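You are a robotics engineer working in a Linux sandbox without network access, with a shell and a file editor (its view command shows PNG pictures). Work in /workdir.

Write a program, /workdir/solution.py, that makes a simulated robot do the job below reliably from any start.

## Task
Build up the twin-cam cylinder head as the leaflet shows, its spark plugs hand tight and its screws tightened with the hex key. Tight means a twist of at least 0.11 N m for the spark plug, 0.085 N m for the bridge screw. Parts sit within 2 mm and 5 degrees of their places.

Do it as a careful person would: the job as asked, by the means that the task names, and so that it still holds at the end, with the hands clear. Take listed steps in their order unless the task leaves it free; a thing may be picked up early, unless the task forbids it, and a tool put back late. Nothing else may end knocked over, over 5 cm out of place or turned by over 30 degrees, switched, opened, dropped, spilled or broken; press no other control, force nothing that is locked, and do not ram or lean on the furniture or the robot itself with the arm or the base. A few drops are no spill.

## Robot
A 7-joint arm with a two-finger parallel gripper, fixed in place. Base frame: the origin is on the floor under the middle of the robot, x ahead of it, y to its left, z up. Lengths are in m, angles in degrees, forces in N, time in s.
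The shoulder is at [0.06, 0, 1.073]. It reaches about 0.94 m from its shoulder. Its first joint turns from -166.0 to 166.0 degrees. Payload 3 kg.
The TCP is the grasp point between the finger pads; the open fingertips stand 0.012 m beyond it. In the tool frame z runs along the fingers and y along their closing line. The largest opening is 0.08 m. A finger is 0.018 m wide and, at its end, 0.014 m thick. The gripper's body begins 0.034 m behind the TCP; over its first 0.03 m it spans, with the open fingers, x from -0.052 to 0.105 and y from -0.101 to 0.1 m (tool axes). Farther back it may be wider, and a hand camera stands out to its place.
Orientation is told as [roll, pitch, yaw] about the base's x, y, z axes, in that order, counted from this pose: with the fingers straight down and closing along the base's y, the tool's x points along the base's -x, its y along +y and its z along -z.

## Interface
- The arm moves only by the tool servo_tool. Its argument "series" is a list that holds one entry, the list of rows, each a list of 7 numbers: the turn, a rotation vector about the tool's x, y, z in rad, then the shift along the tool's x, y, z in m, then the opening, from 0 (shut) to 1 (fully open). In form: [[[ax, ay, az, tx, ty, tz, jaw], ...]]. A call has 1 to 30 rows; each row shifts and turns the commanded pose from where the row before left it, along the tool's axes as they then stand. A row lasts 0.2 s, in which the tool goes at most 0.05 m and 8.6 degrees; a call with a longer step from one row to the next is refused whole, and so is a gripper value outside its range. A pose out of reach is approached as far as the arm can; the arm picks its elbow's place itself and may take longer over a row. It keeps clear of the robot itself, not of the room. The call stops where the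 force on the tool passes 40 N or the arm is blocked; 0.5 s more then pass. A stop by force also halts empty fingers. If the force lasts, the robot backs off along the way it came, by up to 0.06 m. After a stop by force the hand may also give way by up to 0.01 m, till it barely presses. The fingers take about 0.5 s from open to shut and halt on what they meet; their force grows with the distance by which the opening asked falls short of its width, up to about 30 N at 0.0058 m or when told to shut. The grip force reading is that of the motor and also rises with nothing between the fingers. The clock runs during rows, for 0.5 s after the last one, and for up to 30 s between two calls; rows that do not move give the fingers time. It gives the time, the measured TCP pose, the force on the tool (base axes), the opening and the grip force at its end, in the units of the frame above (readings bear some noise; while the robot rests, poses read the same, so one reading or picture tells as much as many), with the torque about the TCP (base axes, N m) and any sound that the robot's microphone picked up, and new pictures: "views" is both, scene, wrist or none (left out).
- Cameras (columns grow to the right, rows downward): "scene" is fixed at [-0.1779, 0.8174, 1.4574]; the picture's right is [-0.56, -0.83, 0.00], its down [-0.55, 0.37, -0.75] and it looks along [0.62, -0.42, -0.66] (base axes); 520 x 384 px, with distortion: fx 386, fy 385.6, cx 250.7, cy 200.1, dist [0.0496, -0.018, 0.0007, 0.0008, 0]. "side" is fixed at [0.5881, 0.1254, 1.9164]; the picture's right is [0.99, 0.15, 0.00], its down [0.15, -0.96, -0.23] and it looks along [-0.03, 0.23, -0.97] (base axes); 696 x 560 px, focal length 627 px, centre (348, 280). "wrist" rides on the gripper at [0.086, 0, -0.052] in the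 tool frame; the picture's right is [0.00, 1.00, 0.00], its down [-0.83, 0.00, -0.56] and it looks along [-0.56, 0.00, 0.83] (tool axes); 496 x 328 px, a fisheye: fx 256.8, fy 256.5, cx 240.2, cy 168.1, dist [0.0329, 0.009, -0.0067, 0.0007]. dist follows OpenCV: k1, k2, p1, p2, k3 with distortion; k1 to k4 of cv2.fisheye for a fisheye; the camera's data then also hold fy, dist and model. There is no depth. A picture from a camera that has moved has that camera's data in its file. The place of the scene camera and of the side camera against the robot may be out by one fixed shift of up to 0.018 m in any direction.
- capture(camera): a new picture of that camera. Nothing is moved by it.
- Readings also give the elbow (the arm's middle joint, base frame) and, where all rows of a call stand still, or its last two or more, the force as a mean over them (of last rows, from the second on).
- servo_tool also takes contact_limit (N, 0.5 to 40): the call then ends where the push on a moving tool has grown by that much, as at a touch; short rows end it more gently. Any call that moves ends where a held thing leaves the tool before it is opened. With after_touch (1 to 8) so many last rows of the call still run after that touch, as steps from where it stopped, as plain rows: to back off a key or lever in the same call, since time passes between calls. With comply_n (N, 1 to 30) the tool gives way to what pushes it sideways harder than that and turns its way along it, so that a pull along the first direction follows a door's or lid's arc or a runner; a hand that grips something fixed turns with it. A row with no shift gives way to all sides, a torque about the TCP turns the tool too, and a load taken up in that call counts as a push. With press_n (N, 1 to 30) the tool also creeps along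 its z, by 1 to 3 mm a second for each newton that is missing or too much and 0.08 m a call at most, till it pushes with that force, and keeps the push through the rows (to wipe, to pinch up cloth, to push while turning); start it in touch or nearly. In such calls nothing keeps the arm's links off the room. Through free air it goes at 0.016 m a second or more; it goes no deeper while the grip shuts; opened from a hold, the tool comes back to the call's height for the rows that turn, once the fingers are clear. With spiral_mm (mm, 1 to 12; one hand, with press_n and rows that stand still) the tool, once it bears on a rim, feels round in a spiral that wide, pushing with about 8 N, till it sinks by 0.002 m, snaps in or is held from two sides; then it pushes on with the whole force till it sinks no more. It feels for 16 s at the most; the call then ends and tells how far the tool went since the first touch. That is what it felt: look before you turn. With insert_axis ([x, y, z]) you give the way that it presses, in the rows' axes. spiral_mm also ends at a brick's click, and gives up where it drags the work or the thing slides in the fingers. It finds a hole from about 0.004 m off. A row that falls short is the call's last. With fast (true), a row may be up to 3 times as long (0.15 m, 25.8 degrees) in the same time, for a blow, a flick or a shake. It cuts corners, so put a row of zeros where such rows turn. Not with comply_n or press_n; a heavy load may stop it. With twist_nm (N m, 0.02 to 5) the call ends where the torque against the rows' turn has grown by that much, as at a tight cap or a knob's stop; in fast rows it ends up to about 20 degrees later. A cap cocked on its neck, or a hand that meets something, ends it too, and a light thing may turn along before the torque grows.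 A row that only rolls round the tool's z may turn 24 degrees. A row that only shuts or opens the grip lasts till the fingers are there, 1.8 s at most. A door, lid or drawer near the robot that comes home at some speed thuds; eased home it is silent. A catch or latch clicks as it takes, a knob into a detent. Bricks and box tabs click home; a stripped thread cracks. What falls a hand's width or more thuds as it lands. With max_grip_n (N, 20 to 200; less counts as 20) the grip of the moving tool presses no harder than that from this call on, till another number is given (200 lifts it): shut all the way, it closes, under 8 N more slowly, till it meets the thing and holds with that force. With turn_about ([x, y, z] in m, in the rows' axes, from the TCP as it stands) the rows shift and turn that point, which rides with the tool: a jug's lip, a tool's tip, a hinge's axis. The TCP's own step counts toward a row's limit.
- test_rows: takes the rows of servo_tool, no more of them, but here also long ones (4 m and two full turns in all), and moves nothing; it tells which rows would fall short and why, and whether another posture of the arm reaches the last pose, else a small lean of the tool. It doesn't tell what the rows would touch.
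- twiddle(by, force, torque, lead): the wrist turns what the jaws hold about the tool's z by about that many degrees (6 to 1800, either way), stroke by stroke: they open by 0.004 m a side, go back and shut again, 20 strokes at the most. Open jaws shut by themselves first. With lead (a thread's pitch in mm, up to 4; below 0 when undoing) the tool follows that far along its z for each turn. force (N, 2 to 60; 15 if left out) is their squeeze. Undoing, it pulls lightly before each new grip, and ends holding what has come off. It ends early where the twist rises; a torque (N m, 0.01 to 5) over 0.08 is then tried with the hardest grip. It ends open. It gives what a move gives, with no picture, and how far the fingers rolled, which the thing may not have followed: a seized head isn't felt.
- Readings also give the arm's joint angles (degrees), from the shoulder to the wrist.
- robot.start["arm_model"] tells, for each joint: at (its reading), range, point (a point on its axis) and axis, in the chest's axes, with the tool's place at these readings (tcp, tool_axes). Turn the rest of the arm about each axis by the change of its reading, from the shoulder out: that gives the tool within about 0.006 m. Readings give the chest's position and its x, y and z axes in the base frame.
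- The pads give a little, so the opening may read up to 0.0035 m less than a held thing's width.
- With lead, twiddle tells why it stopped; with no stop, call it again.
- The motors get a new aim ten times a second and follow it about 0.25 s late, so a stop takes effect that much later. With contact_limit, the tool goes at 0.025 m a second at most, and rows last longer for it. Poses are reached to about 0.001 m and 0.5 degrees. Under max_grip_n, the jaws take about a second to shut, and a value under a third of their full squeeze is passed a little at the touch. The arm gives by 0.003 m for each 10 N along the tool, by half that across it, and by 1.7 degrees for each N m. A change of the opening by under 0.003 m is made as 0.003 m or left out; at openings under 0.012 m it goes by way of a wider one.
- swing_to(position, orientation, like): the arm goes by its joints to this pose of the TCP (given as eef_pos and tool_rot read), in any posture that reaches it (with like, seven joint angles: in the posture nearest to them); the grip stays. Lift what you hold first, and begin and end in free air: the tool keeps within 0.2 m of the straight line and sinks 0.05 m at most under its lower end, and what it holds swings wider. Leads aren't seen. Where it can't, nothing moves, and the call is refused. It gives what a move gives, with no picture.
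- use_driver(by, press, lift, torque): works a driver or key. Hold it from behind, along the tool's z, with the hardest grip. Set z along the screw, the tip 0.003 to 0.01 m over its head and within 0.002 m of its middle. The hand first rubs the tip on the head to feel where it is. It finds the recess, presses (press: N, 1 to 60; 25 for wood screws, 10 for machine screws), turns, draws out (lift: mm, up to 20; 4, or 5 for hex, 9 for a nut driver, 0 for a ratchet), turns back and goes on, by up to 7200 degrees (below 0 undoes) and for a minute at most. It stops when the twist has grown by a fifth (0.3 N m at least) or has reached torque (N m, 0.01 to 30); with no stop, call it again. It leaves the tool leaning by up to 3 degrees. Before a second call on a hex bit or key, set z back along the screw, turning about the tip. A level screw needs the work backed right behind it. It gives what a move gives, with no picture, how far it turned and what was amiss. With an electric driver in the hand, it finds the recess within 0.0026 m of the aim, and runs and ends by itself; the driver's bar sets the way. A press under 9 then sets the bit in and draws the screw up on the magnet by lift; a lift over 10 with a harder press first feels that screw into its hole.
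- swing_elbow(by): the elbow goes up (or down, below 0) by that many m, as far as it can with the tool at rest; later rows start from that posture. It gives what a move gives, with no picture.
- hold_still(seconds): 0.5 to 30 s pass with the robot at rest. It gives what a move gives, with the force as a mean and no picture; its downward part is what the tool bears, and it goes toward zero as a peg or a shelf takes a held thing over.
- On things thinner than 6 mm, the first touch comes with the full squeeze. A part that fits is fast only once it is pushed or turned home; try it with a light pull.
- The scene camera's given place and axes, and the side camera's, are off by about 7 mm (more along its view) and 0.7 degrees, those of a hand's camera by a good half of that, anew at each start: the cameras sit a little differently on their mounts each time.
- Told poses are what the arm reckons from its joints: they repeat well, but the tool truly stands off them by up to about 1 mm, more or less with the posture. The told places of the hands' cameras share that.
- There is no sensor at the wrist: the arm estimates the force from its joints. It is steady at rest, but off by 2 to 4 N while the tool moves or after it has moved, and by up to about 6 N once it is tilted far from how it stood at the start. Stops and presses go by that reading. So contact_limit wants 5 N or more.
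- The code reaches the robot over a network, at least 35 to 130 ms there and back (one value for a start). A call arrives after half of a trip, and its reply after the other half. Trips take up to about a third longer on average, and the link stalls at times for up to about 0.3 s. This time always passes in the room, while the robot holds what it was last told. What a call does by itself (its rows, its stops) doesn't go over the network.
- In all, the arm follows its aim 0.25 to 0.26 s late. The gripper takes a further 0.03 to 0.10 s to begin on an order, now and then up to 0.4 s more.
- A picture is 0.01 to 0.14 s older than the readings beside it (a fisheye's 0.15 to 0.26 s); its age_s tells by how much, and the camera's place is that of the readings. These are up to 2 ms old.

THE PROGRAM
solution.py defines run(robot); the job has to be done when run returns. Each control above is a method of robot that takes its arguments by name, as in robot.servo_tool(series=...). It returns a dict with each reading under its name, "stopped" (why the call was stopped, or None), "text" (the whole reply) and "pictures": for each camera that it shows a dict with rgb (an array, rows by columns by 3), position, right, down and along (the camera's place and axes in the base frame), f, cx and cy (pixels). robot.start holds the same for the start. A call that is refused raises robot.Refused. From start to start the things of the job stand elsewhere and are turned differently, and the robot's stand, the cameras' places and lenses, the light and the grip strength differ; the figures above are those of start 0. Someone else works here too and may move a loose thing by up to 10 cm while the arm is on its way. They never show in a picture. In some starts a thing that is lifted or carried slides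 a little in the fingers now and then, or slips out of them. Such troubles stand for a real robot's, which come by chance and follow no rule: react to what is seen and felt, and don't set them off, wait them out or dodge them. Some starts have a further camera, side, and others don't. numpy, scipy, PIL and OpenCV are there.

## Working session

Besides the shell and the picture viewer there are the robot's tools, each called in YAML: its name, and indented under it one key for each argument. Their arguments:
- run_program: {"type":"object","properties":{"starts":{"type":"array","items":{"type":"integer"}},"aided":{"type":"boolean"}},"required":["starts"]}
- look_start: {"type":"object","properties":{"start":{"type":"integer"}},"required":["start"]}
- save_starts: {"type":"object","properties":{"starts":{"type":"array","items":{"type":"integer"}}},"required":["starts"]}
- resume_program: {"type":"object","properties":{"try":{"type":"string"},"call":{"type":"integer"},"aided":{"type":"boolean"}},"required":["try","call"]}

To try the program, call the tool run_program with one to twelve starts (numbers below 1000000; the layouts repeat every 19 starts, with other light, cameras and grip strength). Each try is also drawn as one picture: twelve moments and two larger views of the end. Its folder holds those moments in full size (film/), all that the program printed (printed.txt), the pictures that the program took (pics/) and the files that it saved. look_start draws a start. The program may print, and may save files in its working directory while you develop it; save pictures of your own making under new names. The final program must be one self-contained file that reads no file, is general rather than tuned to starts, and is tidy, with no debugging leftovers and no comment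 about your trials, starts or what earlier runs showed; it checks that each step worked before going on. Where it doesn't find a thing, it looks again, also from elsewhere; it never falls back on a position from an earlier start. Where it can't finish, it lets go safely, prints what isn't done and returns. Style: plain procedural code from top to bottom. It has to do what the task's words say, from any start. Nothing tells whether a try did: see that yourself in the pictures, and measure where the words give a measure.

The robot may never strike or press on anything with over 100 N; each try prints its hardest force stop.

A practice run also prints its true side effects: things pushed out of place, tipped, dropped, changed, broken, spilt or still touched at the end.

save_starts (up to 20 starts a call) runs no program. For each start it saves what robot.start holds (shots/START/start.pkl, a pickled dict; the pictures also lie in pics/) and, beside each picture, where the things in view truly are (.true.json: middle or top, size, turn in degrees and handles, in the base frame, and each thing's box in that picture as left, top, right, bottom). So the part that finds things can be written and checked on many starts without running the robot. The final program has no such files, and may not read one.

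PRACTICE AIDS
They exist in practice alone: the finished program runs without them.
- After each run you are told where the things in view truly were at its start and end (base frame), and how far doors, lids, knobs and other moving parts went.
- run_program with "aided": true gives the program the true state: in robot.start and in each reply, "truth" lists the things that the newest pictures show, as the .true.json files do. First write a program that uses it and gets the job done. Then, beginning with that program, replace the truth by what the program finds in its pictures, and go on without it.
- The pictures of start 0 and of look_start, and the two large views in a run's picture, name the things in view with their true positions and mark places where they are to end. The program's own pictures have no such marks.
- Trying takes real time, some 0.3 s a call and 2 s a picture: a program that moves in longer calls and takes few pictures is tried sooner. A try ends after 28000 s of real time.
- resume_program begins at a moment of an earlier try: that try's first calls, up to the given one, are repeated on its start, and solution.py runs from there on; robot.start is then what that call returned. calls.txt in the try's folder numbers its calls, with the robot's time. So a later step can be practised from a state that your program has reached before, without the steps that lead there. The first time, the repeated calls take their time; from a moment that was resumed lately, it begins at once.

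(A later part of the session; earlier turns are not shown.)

```bash
cd /workdir; cat src/70_handle* src/75_drag*
```

```text
# ---------------------------------------------------------------- taking and putting

HOLES = {'stand': ((0,), 0.010, 0.030), 'block': ((-0.095, -0.035), 0.009, 0.011)}     # for the key: x's, floor, depth


def has_slipped():
    return arm['load'] is not None and arm['opening'] < arm['width'] - 0.003


def check_grip():
    if has_slipped():
        raise Trouble('the %s has slipped out of the fingers' % arm['load']['kind'])


def way_out(tool, way=Z):
    """The way along which open fingers come and go; a rolled hand keeps square to their closing line."""
    roll = tool[2, 1]
    return way if abs(roll) < 0.08 else (Z - roll * tool[:3, 1]) / (1 - roll ** 2)


def approach(thing, tool, opening, way=Z):
    """Look at a thing from above, and bring the fingers down to it. Gives False if it is not just where it was thought to be."""
    kind, before, way = thing['kind'], thing['pose'], way_out(tool, way)
    arm['aim'] = tool
    clear = headroom(relief(0.004), tool[None], np.vstack([fingers(0.08), PALM]))[0]
    above = shift(max(0.045, 0.008 - clear) * way)
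    travel(above @ tool)
    cam = look()
    if refit([cam], thing, reaches=(10, 6, 4, 2)) < 0.45:
        arm['failed'].append(tool)
        thing['pose'] = before
        find_again(thing)
        return False
    if kind in CAMS:
        fit_roll([cam], thing, (-8, 0, 8))
    off, askew = apart(before, thing['pose'])
    if off > 0.002 or askew > 4:
        return False
    tool = thing['pose'] @ inverse(before) @ tool
    make_room(tool)
    set_jaws(opening)
    move(shift(-0.006 * way) @ above @ tool)
    if lower(tool) > 0.003:
        rise(0.04, way)
        look_round(tool[:3, 3])
        raise Trouble('the fingers met something on the way to the %s' % kind)
    return True


def grasp(thing, number):
    """Shut the fingers on a thing. They centre it and set it square, but do not shift it along the pads."""
    grip = GRIPS[thing['kind']][number]
    nominal = inverse(grip['pose'])
    seen = min(inverse(arm['pose']) @ likenesses(thing['kind'], thing['pose']), key=lambda pose: np.abs(pose - nominal).sum())
    error = seen @ grip['pose']
    set_jaws(0)
    if arm['opening'] < 0.003 or not (grip['use'] > FIT or abs(arm['opening'] + 0.0008 - grip['width']) < 0.002):
        set_jaws(grip['opening'])
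        rise(0.04, way_out(arm['pose']))
        find_again(thing)
        raise Trouble('the fingers did not get hold of the %s' % thing['kind'])
    held = shift(error[0, 3], 0, error[2, 3]) @ turn(Y, np.degrees(error[0, 2])) @ nominal
    arm.update(load=thing, grip=grip, number=number, held=held, width=arm['opening'])


def seeming_shift(cam, kind, a, b):
    """How far apart, in m across the line of sight, two poses of a thing are."""
    sights = [apply(pose, corners_of(kind)) - cam['pose'][:3, 3] for pose in (a, b)]
    return (np.radians(angle(*sights)) * np.linalg.norm(sights[0], axis=1)).mean()


def gauge(cam):
    """See how the load sits in the fingers, in which it may have slid or turned. Tells how far it has moved there."""
    cam, thing = mount_camera(dict(cam)), arm['load']
    pose = cam['tool'] @ arm['held']
    outline = outline_among(thing, pose)
    marks = outline(apply(inverse(pose), cam['pose'][:3, 3]))
    slides = np.mgrid[-3:10.1:0.8, -9:9.1:1.5, -10:10.1:1].reshape(3, -1).T
    poses = np.array([shift(0, 0, -down / 1000) @ cam['tool'] @ shift(along / 1000, 0, 0) @ turn(Y, tilt) @ arm['held']
                      for down, along, tilt in slides])
    strength = edge_strength(cam, marks, poses)
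    crosswise, far = abs(marks[:, 3:6] @ arm['held'][1, :3]) > 0.7, apply(arm['held'], marks[:, :3])[:, 2] > 0.06
    scores = sum(strength[:, group].mean(1) for group in (crosswise & far, crosswise & ~far, ~crosswise) if group.any())
    best = poses[np.argmax(scores / (scores.max() + 1e-6) - np.abs(slides) @ [0.006, 0.01, 0.008])]
    seen, share = fit_pose([cam], outline, best, (0.001, 0.0003, 0.001, 0.5, 1, 0.5), (4, 2.5, 2), cam['tool'])
    moved = seeming_shift(cam, thing['kind'], pose, seen)
    if share > 0.4 and (moved > 0.003 or thing['kind'] == 'key'):
        arm['held'] = inverse(cam['tool']) @ seen
        return moved
    return 0.0


def gauge_key(tool):
    """See how the key sits in the fingers, near a pose of the tool, at a place where the bare bench lies behind its tip."""
    poses = np.array([shift(offset) @ tool for offset in sorted(grid(0.24, 0.24, 0.02).reshape(-1, 3), key=np.linalg.norm)])
    tip, terrain = apply(arm['held'], TIP), relief(0.02)
    sight = tip - room['mount'][:3, 3]
    behind = tip + np.linspace(0, (room['bench'] - apply(tool, tip)[2]) / (tool[2, :3] @ sight), 30)[:, None] * sight
    good = (headroom(terrain, poses, behind) > -0.001) & (headroom(terrain, poses, hand_points()) > 0.005)
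    good &= inward(poses[:, :3, 3] + tool[:3, :3] @ behind[-1]) > 0
    good[good] = solve_joints(poses[good])[1]
    travel(poses[good.argmax()])
    gauge(look())


def let_go():
    """Open the fingers a little, and draw them off."""
    thing = arm['load']
    thing['pose'] = upright(thing['kind'], arm['pose'] @ arm['held'])
    arm['load'] = None
    set_jaws(max(arm['grip']['opening'], arm['opening'] + 2 * PLAY))
    rise(0.04, way_out(arm['pose']))


def aimed(tool):
    """A tool pose that was planned for the grip as it should be, set right for the grip as it is."""
    return tool @ inverse(arm['grip']['pose']) @ inverse(arm['held'])


def set_down(tool):
    """Put the load down on the bench, and see how it has come to lie."""
    thing, arm['aim'] = arm['load'], tool
    travel(shift(0, 0, 0.03) @ tool)
    make_room(tool)
    lower(shift(0, 0, 0.0005) @ tool)
    let_go()
    find_again(thing)


def insert(tool, depth, host=None):
    """Lower the load into a hole, which guides it over the last stretch of this depth, and let go of it there."""
    kind, arm['aim'] = arm['load']['kind'], tool
    if kind == 'key':
        gauge_key(shift(0, 0, depth + 0.028) @ tool)
    travel(shift(0, 0, depth + 0.028) @ aimed(tool))
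    cam = look()
    if host:
        before = host['pose']
        if refit([cam], host) < 0.4:
            find_again(host)
            raise Trouble('the %s is not where it was' % host['kind'])
        tool = host['pose'] @ inverse(before) @ tool
    if kind not in TAPPETS + ('key',) and gauge(cam):
        raise Trouble('the %s has slid in the fingers' % kind)
    goal = aimed(tool)
    make_room(goal)
    settle(shift(0, 0, depth + 0.006) @ goal)
    if lower(goal) > 0.002:
        push_down(10, spiral_mm=4)
    check_grip()
    if arm['pose'][2, 3] > goal[2, 3] + depth - 0.003:
        rise(depth + 0.02)
        raise Trouble('the %s does not go into its place' % kind)
    let_go()


def stand_key(tool):
    """Stand the key in its stand or in a hole of the block, whichever the tool's pose is meant for."""
    tip = apply(tool @ inverse(arm['grip']['pose']), TIP)
    host = min(loose('stand') + of_kind('block'), key=lambda thing: np.linalg.norm(thing['pose'][:3, 3] - tip) / size_of(thing['kind']))
    key = arm['load']
    insert(tool, HOLES[host['kind']][2], host)
    if locate(pictures_of(middle_of('key', key['pose']), 0.22, 3), key) < 0.45:
        find_again(key)
        raise Trouble('the key does not stand')


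# ---------------------------------------------------------------- choosing grips and stopovers

SPOTS = grid(0.65, 0.35, 0.005) - DECK * Z      # places on the bench, in the head's frame


def inward(points):
    """How far points lie inside the part of the bench over which things were found spread."""
    return -(points[..., :2] @ room['spread'][:, :2].T + room['spread'][:, 2]).max(-1)


def worth(thing):
    """How well each spot suits a thing that is to be taken from there: clear of others, and in easy reach. Also its gap to them."""
    places, (level, to_map) = apply(room['head'], SPOTS), relief(0, thing)
    cells = tuple((apply(to_map, places)[..., :2] * 1000).astype(int).transpose(2, 0, 1))
    low, high = (cv2.distanceTransform(np.uint8(level <= height), cv2.DIST_L2, 3)[cells] / 1000 for height in (0.001, 0.06))
    half = size_of(thing['kind']) / 2
    return (np.minimum(low / (half + 0.05), 1) + np.minimum(high / (half + 0.15), 1) + np.minimum(inward(places) / (half + 0.04), 1)
            - ((radius(places) - 0.6) / 0.3) ** 2), low


def stopovers(thing):
    """Poses in which a thing can be left on the way, to be taken anew."""
    kind, poses = thing['kind'], []
    if kind == 'key':
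        return [host['pose'] @ shift(x, 0, HOLES[host['kind']][1]) @ turn(Z, yaw) @ shift(-TIP)
                for host in of_kind('block') + of_kind('stand') for x in HOLES[host['kind']][0] for yaw in range(0, 180, 15)]
    rests = STOCK[kind][1]
    if kind in CAMS:
        rests = [rests[1] @ turn(X, roll) for roll in range(0, 360, 18)]
        rests = [rest for rest in rests if apply(rest, corners_of(kind))[:, 2].min() > -0.001]
    spots = SPOTS.reshape(-1, 3)[np.argsort(-worth(thing)[0].ravel())[:600:2]]
    terrain, points = relief(0.012, thing), apply(rests[0], surface_of(kind)) * [1, 1, 0]
    for yaw in range(0, 360, 90 if kind in CAMS + TAPPETS else 30):
        places = np.array([room['head'] @ shift(spot) @ turn(Z, yaw) for spot in spots])
        inside = np.array([inward(apply(place, points)).min() > 0 for place in places])
        poses += [place @ rest for place in places[inside & (headroom(terrain, places, points) > -0.001)][:1] for rest in rests]
    return poses


def by_stopovers(thing, to_go):
    """For each grip, the cost of reaching the goal by way of stopovers, and the tool's pose at the first of them."""
    kind, maps, tables = thing['kind'], surroundings(thing), []
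    for pose in stopovers(thing):
        costs, tools = grip_costs(kind, pose, (FIT, CARRY), maps)
        tables.append((costs, costs, tools))
        for tilt in (-22, 22) if kind in TAPPETS else ():       # let go of aslant, a tappet settles by itself
            aslant = shift(0, 0, 0.0047) @ pose @ shift(0, 0, 0.012) @ turn(Y, tilt) @ shift(0, 0, -0.012)
            tables.append((costs + 4, *grip_costs(kind, aslant, (CARRY,), maps)))
    if not tables:
        raise Trouble('there is no room to put the %s down' % kind)
    takes, puts, tools = (np.array(part) for part in zip(*tables))
    onward = to_go
    for _ in range(5):
        total = puts + 5 + (takes + onward).min(1, keepdims=True)
        onward = np.minimum(to_go, total.min(0))
    return total.min(0), tools[total.argmin(0), np.arange(len(to_go))]


def stop_over(tool):
    if arm['load']['kind'] == 'key':
        stand_key(tool)
    else:
        set_down(tool)


def put_aside(to_go=None):
    """Leave the load at a stopover, which suits what is to follow if that is known."""
    thing = arm['load']
    costs, tools = by_stopovers(thing, np.zeros(len(GRIPS[thing['kind']])) if to_go is None else to_go)
    if np.isinf(costs[arm['number']]):
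        raise Trouble('there is no room to put the %s down' % thing['kind'])
    stop_over(tools[arm['number']])


def outward(thing):
    """The slope on which the hand leans away from the nearest side of the head."""
    x, y, _ = apply(inverse(room['head']), middle_of(thing['kind'], thing['pose']))
    return (0.8 * np.sign(x), 0) if abs(x) - 0.02 > abs(y) else (0, 0.8 * np.sign(y))


def best_pick(candidates, to_go):
    """The cheapest way to take one of these things, given what each grip costs from there on."""
    best = dict(cost=np.inf)
    for aslant in (False, True):
        for thing in candidates:
            slope = outward(thing) if aslant else (0, 0)
            costs, tools = grip_costs(thing['kind'], thing['pose'], (FIT, CARRY), surroundings(thing, slope), np.isfinite(to_go))
            n = np.argmin(costs + to_go)
            if costs[n] + to_go[n] < best['cost']:
                best = dict(cost=costs[n] + to_go[n], thing=thing, number=n, tool=tools[n], way=room['head'][:3, :3] @ (*slope, 1))
        if np.isfinite(best['cost']):
            break
    return best


def pick_up(plan):
    thing = plan['thing']
    if not approach(thing, plan['tool'], GRIPS[thing['kind']][plan['number']]['opening'], plan['way']):
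        return False
    grasp(thing, plan['number'])
    rise(0.045 if thing['kind'] == 'key' else 0.025, plan['way'])
    check_grip()
    return True


def on_head(thing):
    return middle_of(thing['kind'], thing['pose'])[2] > room['head'][2, 3] - 0.01 and thing['kind'] != 'key'


def fetch(kind, goal, uses=(FIT,)):
    """Get a loose thing into a grip that suits a goal, by way of better places if need be. Gives the tool's pose at the goal."""
    for _ in range(20):
        if arm['load'] and arm['load']['kind'] != kind:
            put_aside()
        strays = [thing for thing in loose(kind) if on_head(thing)][:1]
        to_go, ends = grip_costs(kind, goal, uses, surroundings(strays[0] if strays else None))
        if arm['load']:
            if np.isfinite(to_go[arm['number']]):
                return ends[arm['number']]
            put_aside(to_go)
            continue
        candidates = strays or loose(kind)
        plan = best_pick([thing for thing in candidates if not strays and (kind not in RODS or lies_flat(thing))], to_go)
        if plan['cost'] > to_go.min() + 7:
            via, stops = by_stopovers(candidates[0], to_go)
            detour = best_pick(candidates, via)
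            if detour['cost'] < plan['cost']:
                if pick_up(detour):
                    stop_over(stops[detour['number']])
                continue
        if np.isinf(plan['cost']):
            dislodge(candidates)
        elif pick_up(plan):
            return ends[plan['number']]
    raise Trouble('no %s could be taken' % kind)


# ---------------------------------------------------------------- things that cannot be lifted where they lie

def prospects(thing):
    """As a function of places: the worth of the best spot that a thing can be slid to from there, less the way's trouble."""
    value, gap = worth(thing)
    toll = 0.005 * (3 + 3 * (gap < 0.03) + 30 * (gap < 0.006) + 30 * (gap == 0))
    for n in range(120):
        value = np.maximum(value, cv2.dilate(value, cv2.getStructuringElement((cv2.MORPH_CROSS, cv2.MORPH_RECT)[n % 2], (3, 3))) - toll)
    return lambda places: sample(np.float32(value + 9), (apply(inverse(room['head']), places) - SPOTS[0, 0])[..., :2] / 0.005)


def plan_drag(thing):
    """The best way to drag a thing toward a better place with the fingers."""
    kind, maps, best = thing['kind'], surroundings(thing), dict(gain=-np.inf)
    costs, tools = grip_costs(kind, thing['pose'], (FIT, CARRY, DRAG, PRESS), maps)
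    numbers = [n for n in np.argsort(costs)[:150] if np.isfinite(costs[n])]
    openings = np.array([GRIPS[kind][n]['opening'] for n in numbers])
    ways = np.array([turn(Z, heading(thing['pose'][:3, {'bridge': 1, 'plug': 2, 'screw': 2}.get(kind, 0)]) + yaw)[:3, 0]
                     for yaw in ((-20, 0, 20, 160, 180, 200) if kind in RODS else range(0, 360, 30))])
    lengths = np.arange(0, 0.16, 0.015)
    gains = prospects(thing)(middle_of(kind, thing['pose']) + ways[:, None] * lengths[:, None]) - lengths
    least = min(headroom(maps[1], thing['pose'][None], surface_of(kind))[0], 0) - 0.001
    for way, gain in zip(ways, gains - gains[0, 0]):
        along = costs[numbers] - np.array([GRIPS[kind][n]['cost'] for n in numbers])
        for length, gained in zip(lengths[1:], gain[1:]):
            step = shift(way * length)
            if gain.max() < best['gain'] or not numbers or headroom(maps[1], (step @ thing['pose'])[None], surface_of(kind))[0] < least:
                break
            some = np.isfinite(along)
            along[some] = np.maximum(along[some], tool_costs(step @ tools[numbers][some], openings[some], maps))
            i = np.argmin(along + costs[numbers])
            net = gained - 0.01 * (along[i] + costs[numbers[i]])
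            if gained > 0.02 and net > best['gain']:
                best = dict(gain=net, thing=thing, grip=GRIPS[kind][numbers[i]], tool=tools[numbers[i]], step=step)
    return best


def drag(plan):
    thing, grip = plan['thing'], plan['grip']
    if not approach(thing, plan['tool'], grip['opening']):
        return
    start = arm['pose']
    if grip['use'] == PRESS:
        push_down(8, still(3) + rows_along([plan['step'] @ start], 0.006))
    else:
        set_jaws(0)
        send(rows_along([shift(0, 0, 0.002) @ plan['step'] @ start], 0.005), contact_limit=20)
        set_jaws(grip['opening'])
    thing['pose'] = shift(*(arm['pose'] - start)[:2, 3], 0) @ thing['pose']
    rise(0.04, way_out(start))
    find_again(thing)


def shaft_is_clear(tips, turns, among):
    """Whether the key's shaft is clear of these things, for rows of places of its tip and a turn of the key for each row."""
    ring = np.array([(*point, 0.1) for point in [(0, 0), *circle(0.0036, 6)]])
    origins = tips[:, :, None] + (ring @ turns.transpose(0, 2, 1))[:, None]
    clear = np.ones(tips.shape[:2], bool)
    for thing in among:
        if np.linalg.norm(thing['pose'][:3, 3] - tips[0, 0]) < 0.14 + size_of(thing['kind']) / 2:
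            ways = -turns[:, None, None, :, 2] @ thing['pose'][:3, :3]
            clear &= cast(SHAPES[thing['kind']], apply(inverse(thing['pose']), origins), ways)[0].min(2) > 0.1
    return clear


def plan_stroke(thing):
    """The best way to push a thing a little toward a better place with the tip of the key that is in the hand."""
    kind, maps, value, best = thing['kind'], surroundings(None), prospects(thing), dict(gain=-np.inf)
    middle = np.array([*middle_of(kind, thing['pose'])[:2], apply(thing['pose'], corners_of(kind))[:, 2].min() + 0.0015])
    others = [other for other in things if other is not thing and other is not arm['load']]
    turns = np.array([(turn(Z, azimuth(middle) + yaw) @ turn(Y, lean))[:3, :3]
                      for lean in (0, 15, 30, 42) for yaw in range(0, 360, 45 if lean else 360)])
    lengths = np.arange(-size_of(kind) / 2 - 0.01, 0.025, 0.002)
    for way in circle(1, 24):
        path = middle + lengths[:, None] * [*way, 0]
        gains = value(path[None])[0] - value(middle[None, None])[0]
        if gains[-1] < 0.02:
            continue
        tips = path + 0.0026 * np.hypot(turns[:, 0, 2], turns[:, 1, 2])[:, None, None] * Z
        free, off_it = shaft_is_clear(tips, turns, others), shaft_is_clear(tips, turns, [thing])
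        strokes = []
        for n in range(len(turns)):
            first = off_it[n].argmin() - 2
            last = first + np.append(free[n, first:], False).argmin() - 1
            if first >= 0 and last >= first + 5:
                gain = gains[-1] * (last - first - 2) / (len(lengths) - first - 3)
                strokes += [(gain, [frame(turns[n], tips[n, i]) @ turn(Z, spin) @ shift(-TIP) @ inverse(arm['held']) for i in (first, last)])
                            for spin in range(0, 360, 45)]
        if strokes:
            tools = np.array([ends for _, ends in strokes]).reshape(-1, 4, 4)
            costs = tool_costs(tools, np.full(len(tools), arm['opening']), maps)
            costs[headroom(maps[4], tools, apply(arm['held'], SHAPES['key'][0]['corners'])) < 0.003] = np.inf
            nets = np.array([gain for gain, _ in strokes]) - 0.004 * costs.reshape(-1, 2).max(1)
            if nets.max() > best['gain']:
                best = dict(gain=nets.max(), ends=strokes[nets.argmax()][1], step=shift(*(0.015 * way), 0))
    return best


def rake(kind):
    """Push a thing out with the key's tip, stroke by stroke, till the fingers can take it."""
    fetch('key', room['head'] @ shift(0, 0, 0.2))
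    for _ in range(20):
        if best_pick(loose(kind), np.zeros(len(GRIPS[kind])))['cost'] < 14:
            break
        plan, thing = max(((plan_stroke(thing), thing) for thing in loose(kind)), key=lambda item: item[0]['gain'])
        if np.isinf(plan['gain']):
            raise Trouble('the %s lies where neither the hand nor the key gets at it' % kind)
        start, end = plan['ends']
        arm['aim'] = start
        travel(start @ shift(0, 0, -0.03))
        make_room(start)
        if lower(start) < 0.003:
            send(rows_along([end], 0.003), contact_limit=8)
            thing['pose'] = plan['step'] @ thing['pose']
        else:
            arm['failed'].append(start)
        move(arm['pose'] @ shift(0, 0, -0.03))
        find_again(thing)
    put_aside()


def dislodge(candidates):
    plan = max(map(plan_drag, candidates), key=lambda plan: plan['gain'])
    if np.isfinite(plan['gain']):
        drag(plan)
    elif candidates[0]['kind'] == 'key':
        raise Lost('the key lies where the hand cannot get at it')
    else:
        rake(candidates[0]['kind'])
```

```bash
cd /workdir; cat src/80_job* src/30_edges*
```

```text
# ---------------------------------------------------------------- the job

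# In the leaflet's order: the kind, its seat in the head's frame, the height over the seat at which it is let go of,
# and how deep it has gone in by then.
PARTS = ([('plug', (x, 0, -0.012), 0.006, 0.006) for x in (-PLUG_X, PLUG_X)]
         + [('large tappet', (x, CAM_Y, -0.0146), 0.004, 0.0106) for x in BORE_X]
         + [('small tappet', (x, -CAM_Y, -0.0146), 0.004, 0.0106) for x in BORE_X]
         + [('inlet cam', (0, CAM_Y, WALL), 0, 0.011), ('exhaust cam', (0, -CAM_Y, WALL), 0, 0.011)]
         + [('bridge', (x, 0, WALL), 0, 0.0085) for x in (-WALL_X, WALL_X)]
         + [('screw', (x, y, 0.0207), 0.009, 0.0108) for x in (-WALL_X, WALL_X) for y in (-SCREW_Y, SCREW_Y)])
DRIVEN = 0.0446         # the height over the deck of the key's tip in a screw that is home


def recover():
    """After a mishap: look for what has been dropped, or put down what is held so that it is taken anew."""
    arm['failed'].append(arm['aim'])
    thing = arm['load']
    if has_slipped():
        thing['pose'], arm['load'] = arm['pose'] @ arm['held'], None
        set_jaws(arm['grip']['opening'])
        find_again(thing)
    elif thing and thing['kind'] != 'key':
        put_aside()


def persist(step, *arguments):
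    for attempt in range(6):
        try:
            if attempt:
                recover()
            return step(*arguments)
        except Trouble as trouble:
            print('Trying again:', trouble)
    raise Lost('a step failed again and again')


def is_seated(thing, seat, views):
    """Whether a thing's pose, as these pictures gave it, is that of its seat."""
    kind = thing['kind']
    return (all(seeming_shift(view, kind, upright(kind, seat), thing['pose']) < 0.002 for view in views)
            and angle(seat[:3, 2], thing['pose'][:3, 2]) < 5.5)


def sits(thing, seat):
    """Whether a picture shows a thing in its seat."""
    thing['pose'], cam = upright(thing['kind'], seat), look()
    share = refit([cam], thing, 0.001, 1)
    if thing['kind'] in CAMS:
        fit_roll([cam], thing, range(-24, 25, 8))
    return share > 0.4 and is_seated(thing, seat, [cam])


def second_look(thing, seat):
    """The same from several sides. If the thing is not in its seat, this finds where it is."""
    cams, tries = pictures_of(middle_of(thing['kind'], seat), 0.2, 3), []
    for height in (0, 0.005, 0.01):
        thing['pose'] = upright(thing['kind'], shift(0, 0, height) @ seat)
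        refit(cams, thing, 0.003, 5, (9, 6, 4))
        if thing['kind'] in CAMS:
            fit_roll(cams, thing, range(-60, 61, 15))
        tries.append((refit(cams, thing, 0.001, 2), thing['pose']))
    share, thing['pose'] = max(tries, key=lambda item: item[0])
    if share < 0.4:
        find_again(thing)
    return share >= 0.4 and is_seated(thing, seat, cams)


def press_home(thing, seat):
    """Press a thing down with the shut fingertips; tells whether it then stands at its seat's height."""
    thing['pose'] = seat
    costs, tools = grip_costs(thing['kind'], seat, (PRESS,), surroundings(thing))
    tool = arm['aim'] = tools[costs.argmin()]
    travel(shift(0, 0, 0.04) @ tool)
    set_jaws(0)
    move(shift(0, 0, 0.02) @ tool)
    high = lower(shift(0, 0, -0.003) @ tool, 8) - 0.003
    if high > 0.0015:
        push_down(22)
        high = arm['pose'][2, 3] - tool[2, 3]
    rise(0.04)
    return abs(high) < 0.0015


def tighten_plug(plug, seat):
    """Screw a plug in with the fingers; tells whether it has come tight at its seat's height."""
    top = posture(apply(seat, 0.064 * Z), 45)
    travel(shift(0, 0, 0.04) @ top)
    set_jaws(0.04)
    lower(top)
    for _ in range(6):
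        stopped = call('twiddle', by=1800, force=15, torque=0.2, lead=1.25)['stopped']
        if stopped:
            break
    set_jaws(0.04)
    rise(0.05)
    return bool(stopped) and (sits(plug, seat) or second_look(plug, seat))


def place(kind, pose, depth):
    tool = fetch(kind, pose)
    thing = arm['load']
    insert(tool, depth)
    return thing


def confirm(thing, seat):
    check = press_home if thing['kind'] in TAPPETS + ('bridge',) else sits
    return check(thing, seat) or second_look(thing, seat)


def install(kind, seat, drop, depth):
    """Fit a part of this kind, anew if it does not come to sit as it should."""
    for _ in range(4):
        thing = persist(place, kind, shift(0, 0, drop) @ seat, depth)
        if persist(confirm, thing, shift(0, 0, drop if kind == 'plug' else 0) @ seat):
            break
    else:
        raise Lost('the %s does not come to sit in its place' % kind)
    if kind == 'plug':
        thing['tight'] = any(persist(tighten_plug, thing, seat) for _ in range(2))
    forget(thing)
    things.append(dict(thing, pose=seat, fitted=True))


def hold_key(screw):
    """Get the key into the hand so that it sits straight there."""
    for _ in range(3):
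        fetch('key', screw['pose'] @ shift(0, 0, 0.14))
        gauge_key(posture(apply(screw['pose'], 0.165 * Z), 45))
        off, askew = apart(arm['held'], inverse(arm['grip']['pose']))
        if off < 0.008 and askew < 4.5:
            return
        put_aside()
    raise Trouble('the key does not sit straight in the fingers')


def tighten_screw(screw):
    """Drive a screw home with the key; tells whether it has come tight at the right depth."""
    hold_key(screw)
    top, tip = apply(screw['pose'], 0.0306 * Z), apply(arm['held'], TIP)
    tool = arm['aim'] = shift(0, 0, 0.005) @ posture(top, 45) @ shift(-tip)
    travel(shift(0, 0, 0.01) @ tool)
    settle(tool)
    for _ in range(8):
        stopped = call('use_driver', by=3600, press=10, lift=5, torque=0.25)['stopped']
        if stopped or has_slipped():
            break
        if angle(arm['pose'][:3, 2], -Z) > 1.5:
            pivot = apply(arm['pose'], tip)
            send(rows_along([shift(pivot) @ swing(arm['pose'][:3, 2], -Z) @ shift(-pivot) @ arm['pose']]))
    end = arm['pose']
    eased = end @ turn(Z, -1.5)
    send(rows_along([eased @ shift(0, 0, -0.001), eased @ shift(0, 0, -0.018)], 0.002))
    check_grip()
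    return 'twist' in (stopped or '') and apply(end, tip)[2] < room['head'][2, 3] + DRIVEN + 0.003


def return_key():
    stand = loose('stand')[0]['pose']
    home = shift(*stand[:2, 3], room['bench'] + HOLES['stand'][1]) @ turn(Z, room['key yaw']) @ shift(-TIP)
    stand_key(fetch('key', home, (FIT, CARRY)))


def prepare():
    persist(find_head)
    persist(take_stock, FIRST_ROWS)
    if missing():
        persist(take_stock, SECOND_ROWS)
    room['key yaw'] = heading(loose('key')[0]['pose'][:3, 0])
    room['spread'] = ConvexHull([thing['pose'][:2, 3] for thing in things]).equations


def fitted(kind):
    return [thing for thing in of_kind(kind) if thing['fitted']]


def build():
    for kind, spot, drop, depth in PARTS:
        seat = room['head'] @ shift(spot)
        if not any(apart(thing['pose'], seat)[0] < 0.005 for thing in fitted(kind)):
            install(kind, seat, drop, depth)
    for screw in fitted('screw'):
        screw['tight'] = screw.get('tight') or any(persist(tighten_screw, screw) for _ in range(3))
    persist(return_key)
    room['key back'] = True


def wind_up():
    """Put down whatever is still in the hand, and take the hand clear."""
    if arm['load'] and not has_slipped():
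        put_aside()
    if 'head' in room:
        travel(posture(apply(room['head'], (0, -0.1, 0.25)), 0))


def report():
    for kind in dict.fromkeys(part[0] for part in PARTS):
        short = STOCK[kind][0] - len(fitted(kind))
        slack = sum(not thing.get('tight') for thing in fitted(kind)) if kind in RODS else 0
        if short or slack:
            print('Not done: %s, %d not fitted and %d not known to be tight' % (kind, short, slack))
    if not room.get('key back'):
        print('Not done: the key is not known to be back in its stand')


def run(robot):
    start_up(robot)
    try:
        prepare()
        build()
    except (Lost, Trouble) as reason:
        print('Stopped:', reason)
    try:
        persist(wind_up)
    except Lost:
        if arm['load']:
            lower(shift(0, 0, room['bench'] - arm['pose'][2, 3]) @ arm['pose'])
            let_go()
    report()
# ---------------------------------------------------------------- fitting outlines to pictures
# A mark is a row of nine numbers: a point of an outline, the outline's direction there, and the
# change of colour that is to be expected from its left side to its right side.

LIGHTER = np.full(3, 3 ** -0.5)
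WARMER = unit([1, 0.2, -1.2])


def line_marks(a, b, change, n):
    a, b = np.array(a, float), np.array(b, float)
    points = a + ((np.arange(n) + 0.5) / n)[:, None] * (b - a)
    return np.hstack([points, np.tile(unit(b - a), (n, 1)), np.tile(change, (n, 1))])


def ring_marks(centre, r, change, n):
    """Marks round a level circle; the change is from inside to outside."""
    a = np.linspace(0, 2 * np.pi, n, endpoint=False)
    out = np.stack([np.cos(a), np.sin(a), 0 * a], 1)
    return np.hstack([centre + r * out, np.cross(Z, out), np.tile(change, (n, 1))])


def rectangle_marks(centre, half_x, half_y, change, step):
    """Marks round a level rectangle; the change is from inside to outside."""
    corners = centre + np.array([[-1, -1, 0], [1, -1, 0], [1, 1, 0], [-1, 1, 0]]) * [half_x, half_y, 0]
    return np.vstack([line_marks(a, b, change, max(3, int(np.linalg.norm(b - a) / step)))
                      for a, b in zip(corners, np.roll(corners, -1, 0))])


def find_edges(cam, marks, pose, reach):
    """Look across each mark for its edge. Gives the pixels found, their normals, which marks show, and which were found."""
    at = project(cam, apply(pose, marks[:, :3]))
    along = unit(project(cam, apply(pose, marks[:, :3] + 1e-4 * marks[:, 3:6])) - at)
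    across = np.stack([-along[:, 1], along[:, 0]], 1)
    steps = np.arange(-reach - 2, reach + 2.01, 0.25)
    profile = sample(cam['rgb'], at[:, None] + steps[None, :, None] * across[:, None])
    slope = 4 * gaussian_filter1d((profile * marks[:, None, 6:]).sum(2), 2.5, axis=1, order=1)[:, 7:-7]
    steps, every = steps[7:-7], np.arange(len(at))
    peaks = (slope[:, 1:-1] >= slope[:, :-2]) & (slope[:, 1:-1] >= slope[:, 2:])
    best = (slope[:, 1:-1] * peaks * np.exp(-0.5 * (steps[1:-1] / reach) ** 2)).argmax(1) + 1
    before, top, after = slope[every, best - 1], slope[every, best], slope[every, best + 1]
    offset = steps[best] + 0.125 * np.clip((before - after) / np.minimum(before - 2 * top + after, -1e-6), -2, 2)
    shows = sample(cam['clear'], at[None])[0] > 0.99
    return at + offset[:, None] * across, across, shows, shows & peaks[every, best - 1] & (top > 4)


def fit_pose(cams, outline, pose, slack, reaches=(6, 4, 2.5, 2), axes=None):
    """Move a pose so that the outline lies on edges in the pictures.

    outline(eye) gives the marks as seen from a point in the thing's own frame. slack tells how far the
    pose may be out: three shifts (m) and three turns (degrees) along the axes, about their origin.
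    Gives the pose, and the share of the marks in view that lie on an edge.
    """
    axes = shift(pose[:3, 3]) if axes is None else axes
    scale = np.concatenate([slack[:3], np.radians(slack[3:])])
    local, x, share = inverse(axes) @ pose, np.zeros(6), 0.0
    for reach in reaches:
        seen, shown = [], 0
        for cam in cams:
            marks = outline(apply(inverse(pose), cam['pose'][:3, 3]))
            pixels, across, shows, found = find_edges(cam, marks, pose, reach)
            seen.append((cam, marks[found, :3], pixels[found], across[found]))
            shown += shows.sum()

        def misses(x):
            moved = axes @ nudge(x * scale) @ local
            return np.concatenate([((project(c, apply(moved, p)) - q) * n).sum(1) for c, p, q, n in seen])

        if len(misses(x)) < 8:
            return pose, 0.0
        for _ in range(5):
            miss = misses(x)
            slope = np.stack([(misses(x + 1e-3 * e) - miss) / 1e-3 for e in np.eye(6)], 1)
            weighted = slope.T / (1 + (miss / (0.25 * reach)) ** 2)
            x = x - np.linalg.solve(weighted @ slope + np.eye(6), weighted @ miss + x)
        pose = axes @ nudge(x * scale) @ local
        share = (np.abs(misses(x)) < 0.9).sum() / max(shown, 1)
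    return pose, share


def edge_strength(cam, marks, poses):
    """For each pose and mark, how plainly the picture shows that edge there, from 0 to 1."""
    at, ahead = (project(cam, points @ poses[:, :3, :3].transpose(0, 2, 1) + poses[:, None, :3, 3])
                 for points in (marks[:, :3], marks[:, :3] + 1e-4 * marks[:, 3:6]))
    across = 1.5 * unit(ahead - at)[..., ::-1] * [-1, 1]
    soft = cv2.GaussianBlur(cam['rgb'], (0, 0), 1)
    change = ((sample(soft, at + across) - sample(soft, at - across)) * marks[:, 6:]).sum(2)
    return np.clip(change / 35, 0, 1) * sample(cam['clear'], at)


def best_shift(cam, marks, pose, reach):
    """The shift in pixels that brings the marks onto the strongest edges."""
    at = project(cam, apply(pose, marks[:, :3]))
    along = unit(project(cam, apply(pose, marks[:, :3] + 1e-4 * marks[:, 3:6])) - at)
    across = 2 * np.stack([-along[:, 1], along[:, 0]], 1)
    soft = cv2.GaussianBlur(cam['rgb'], (0, 0), 1.2)
    shifts = grid(reach, reach, 1)[..., :2].reshape(-1, 1, 2)
    change = ((sample(soft, at + across + shifts) - sample(soft, at - across + shifts)) * marks[:, 6:]).sum(2)
    return shifts[(np.clip(change, -50, 50) * sample(cam['clear'], at + shifts)).sum(1).argmax(), 0]
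```

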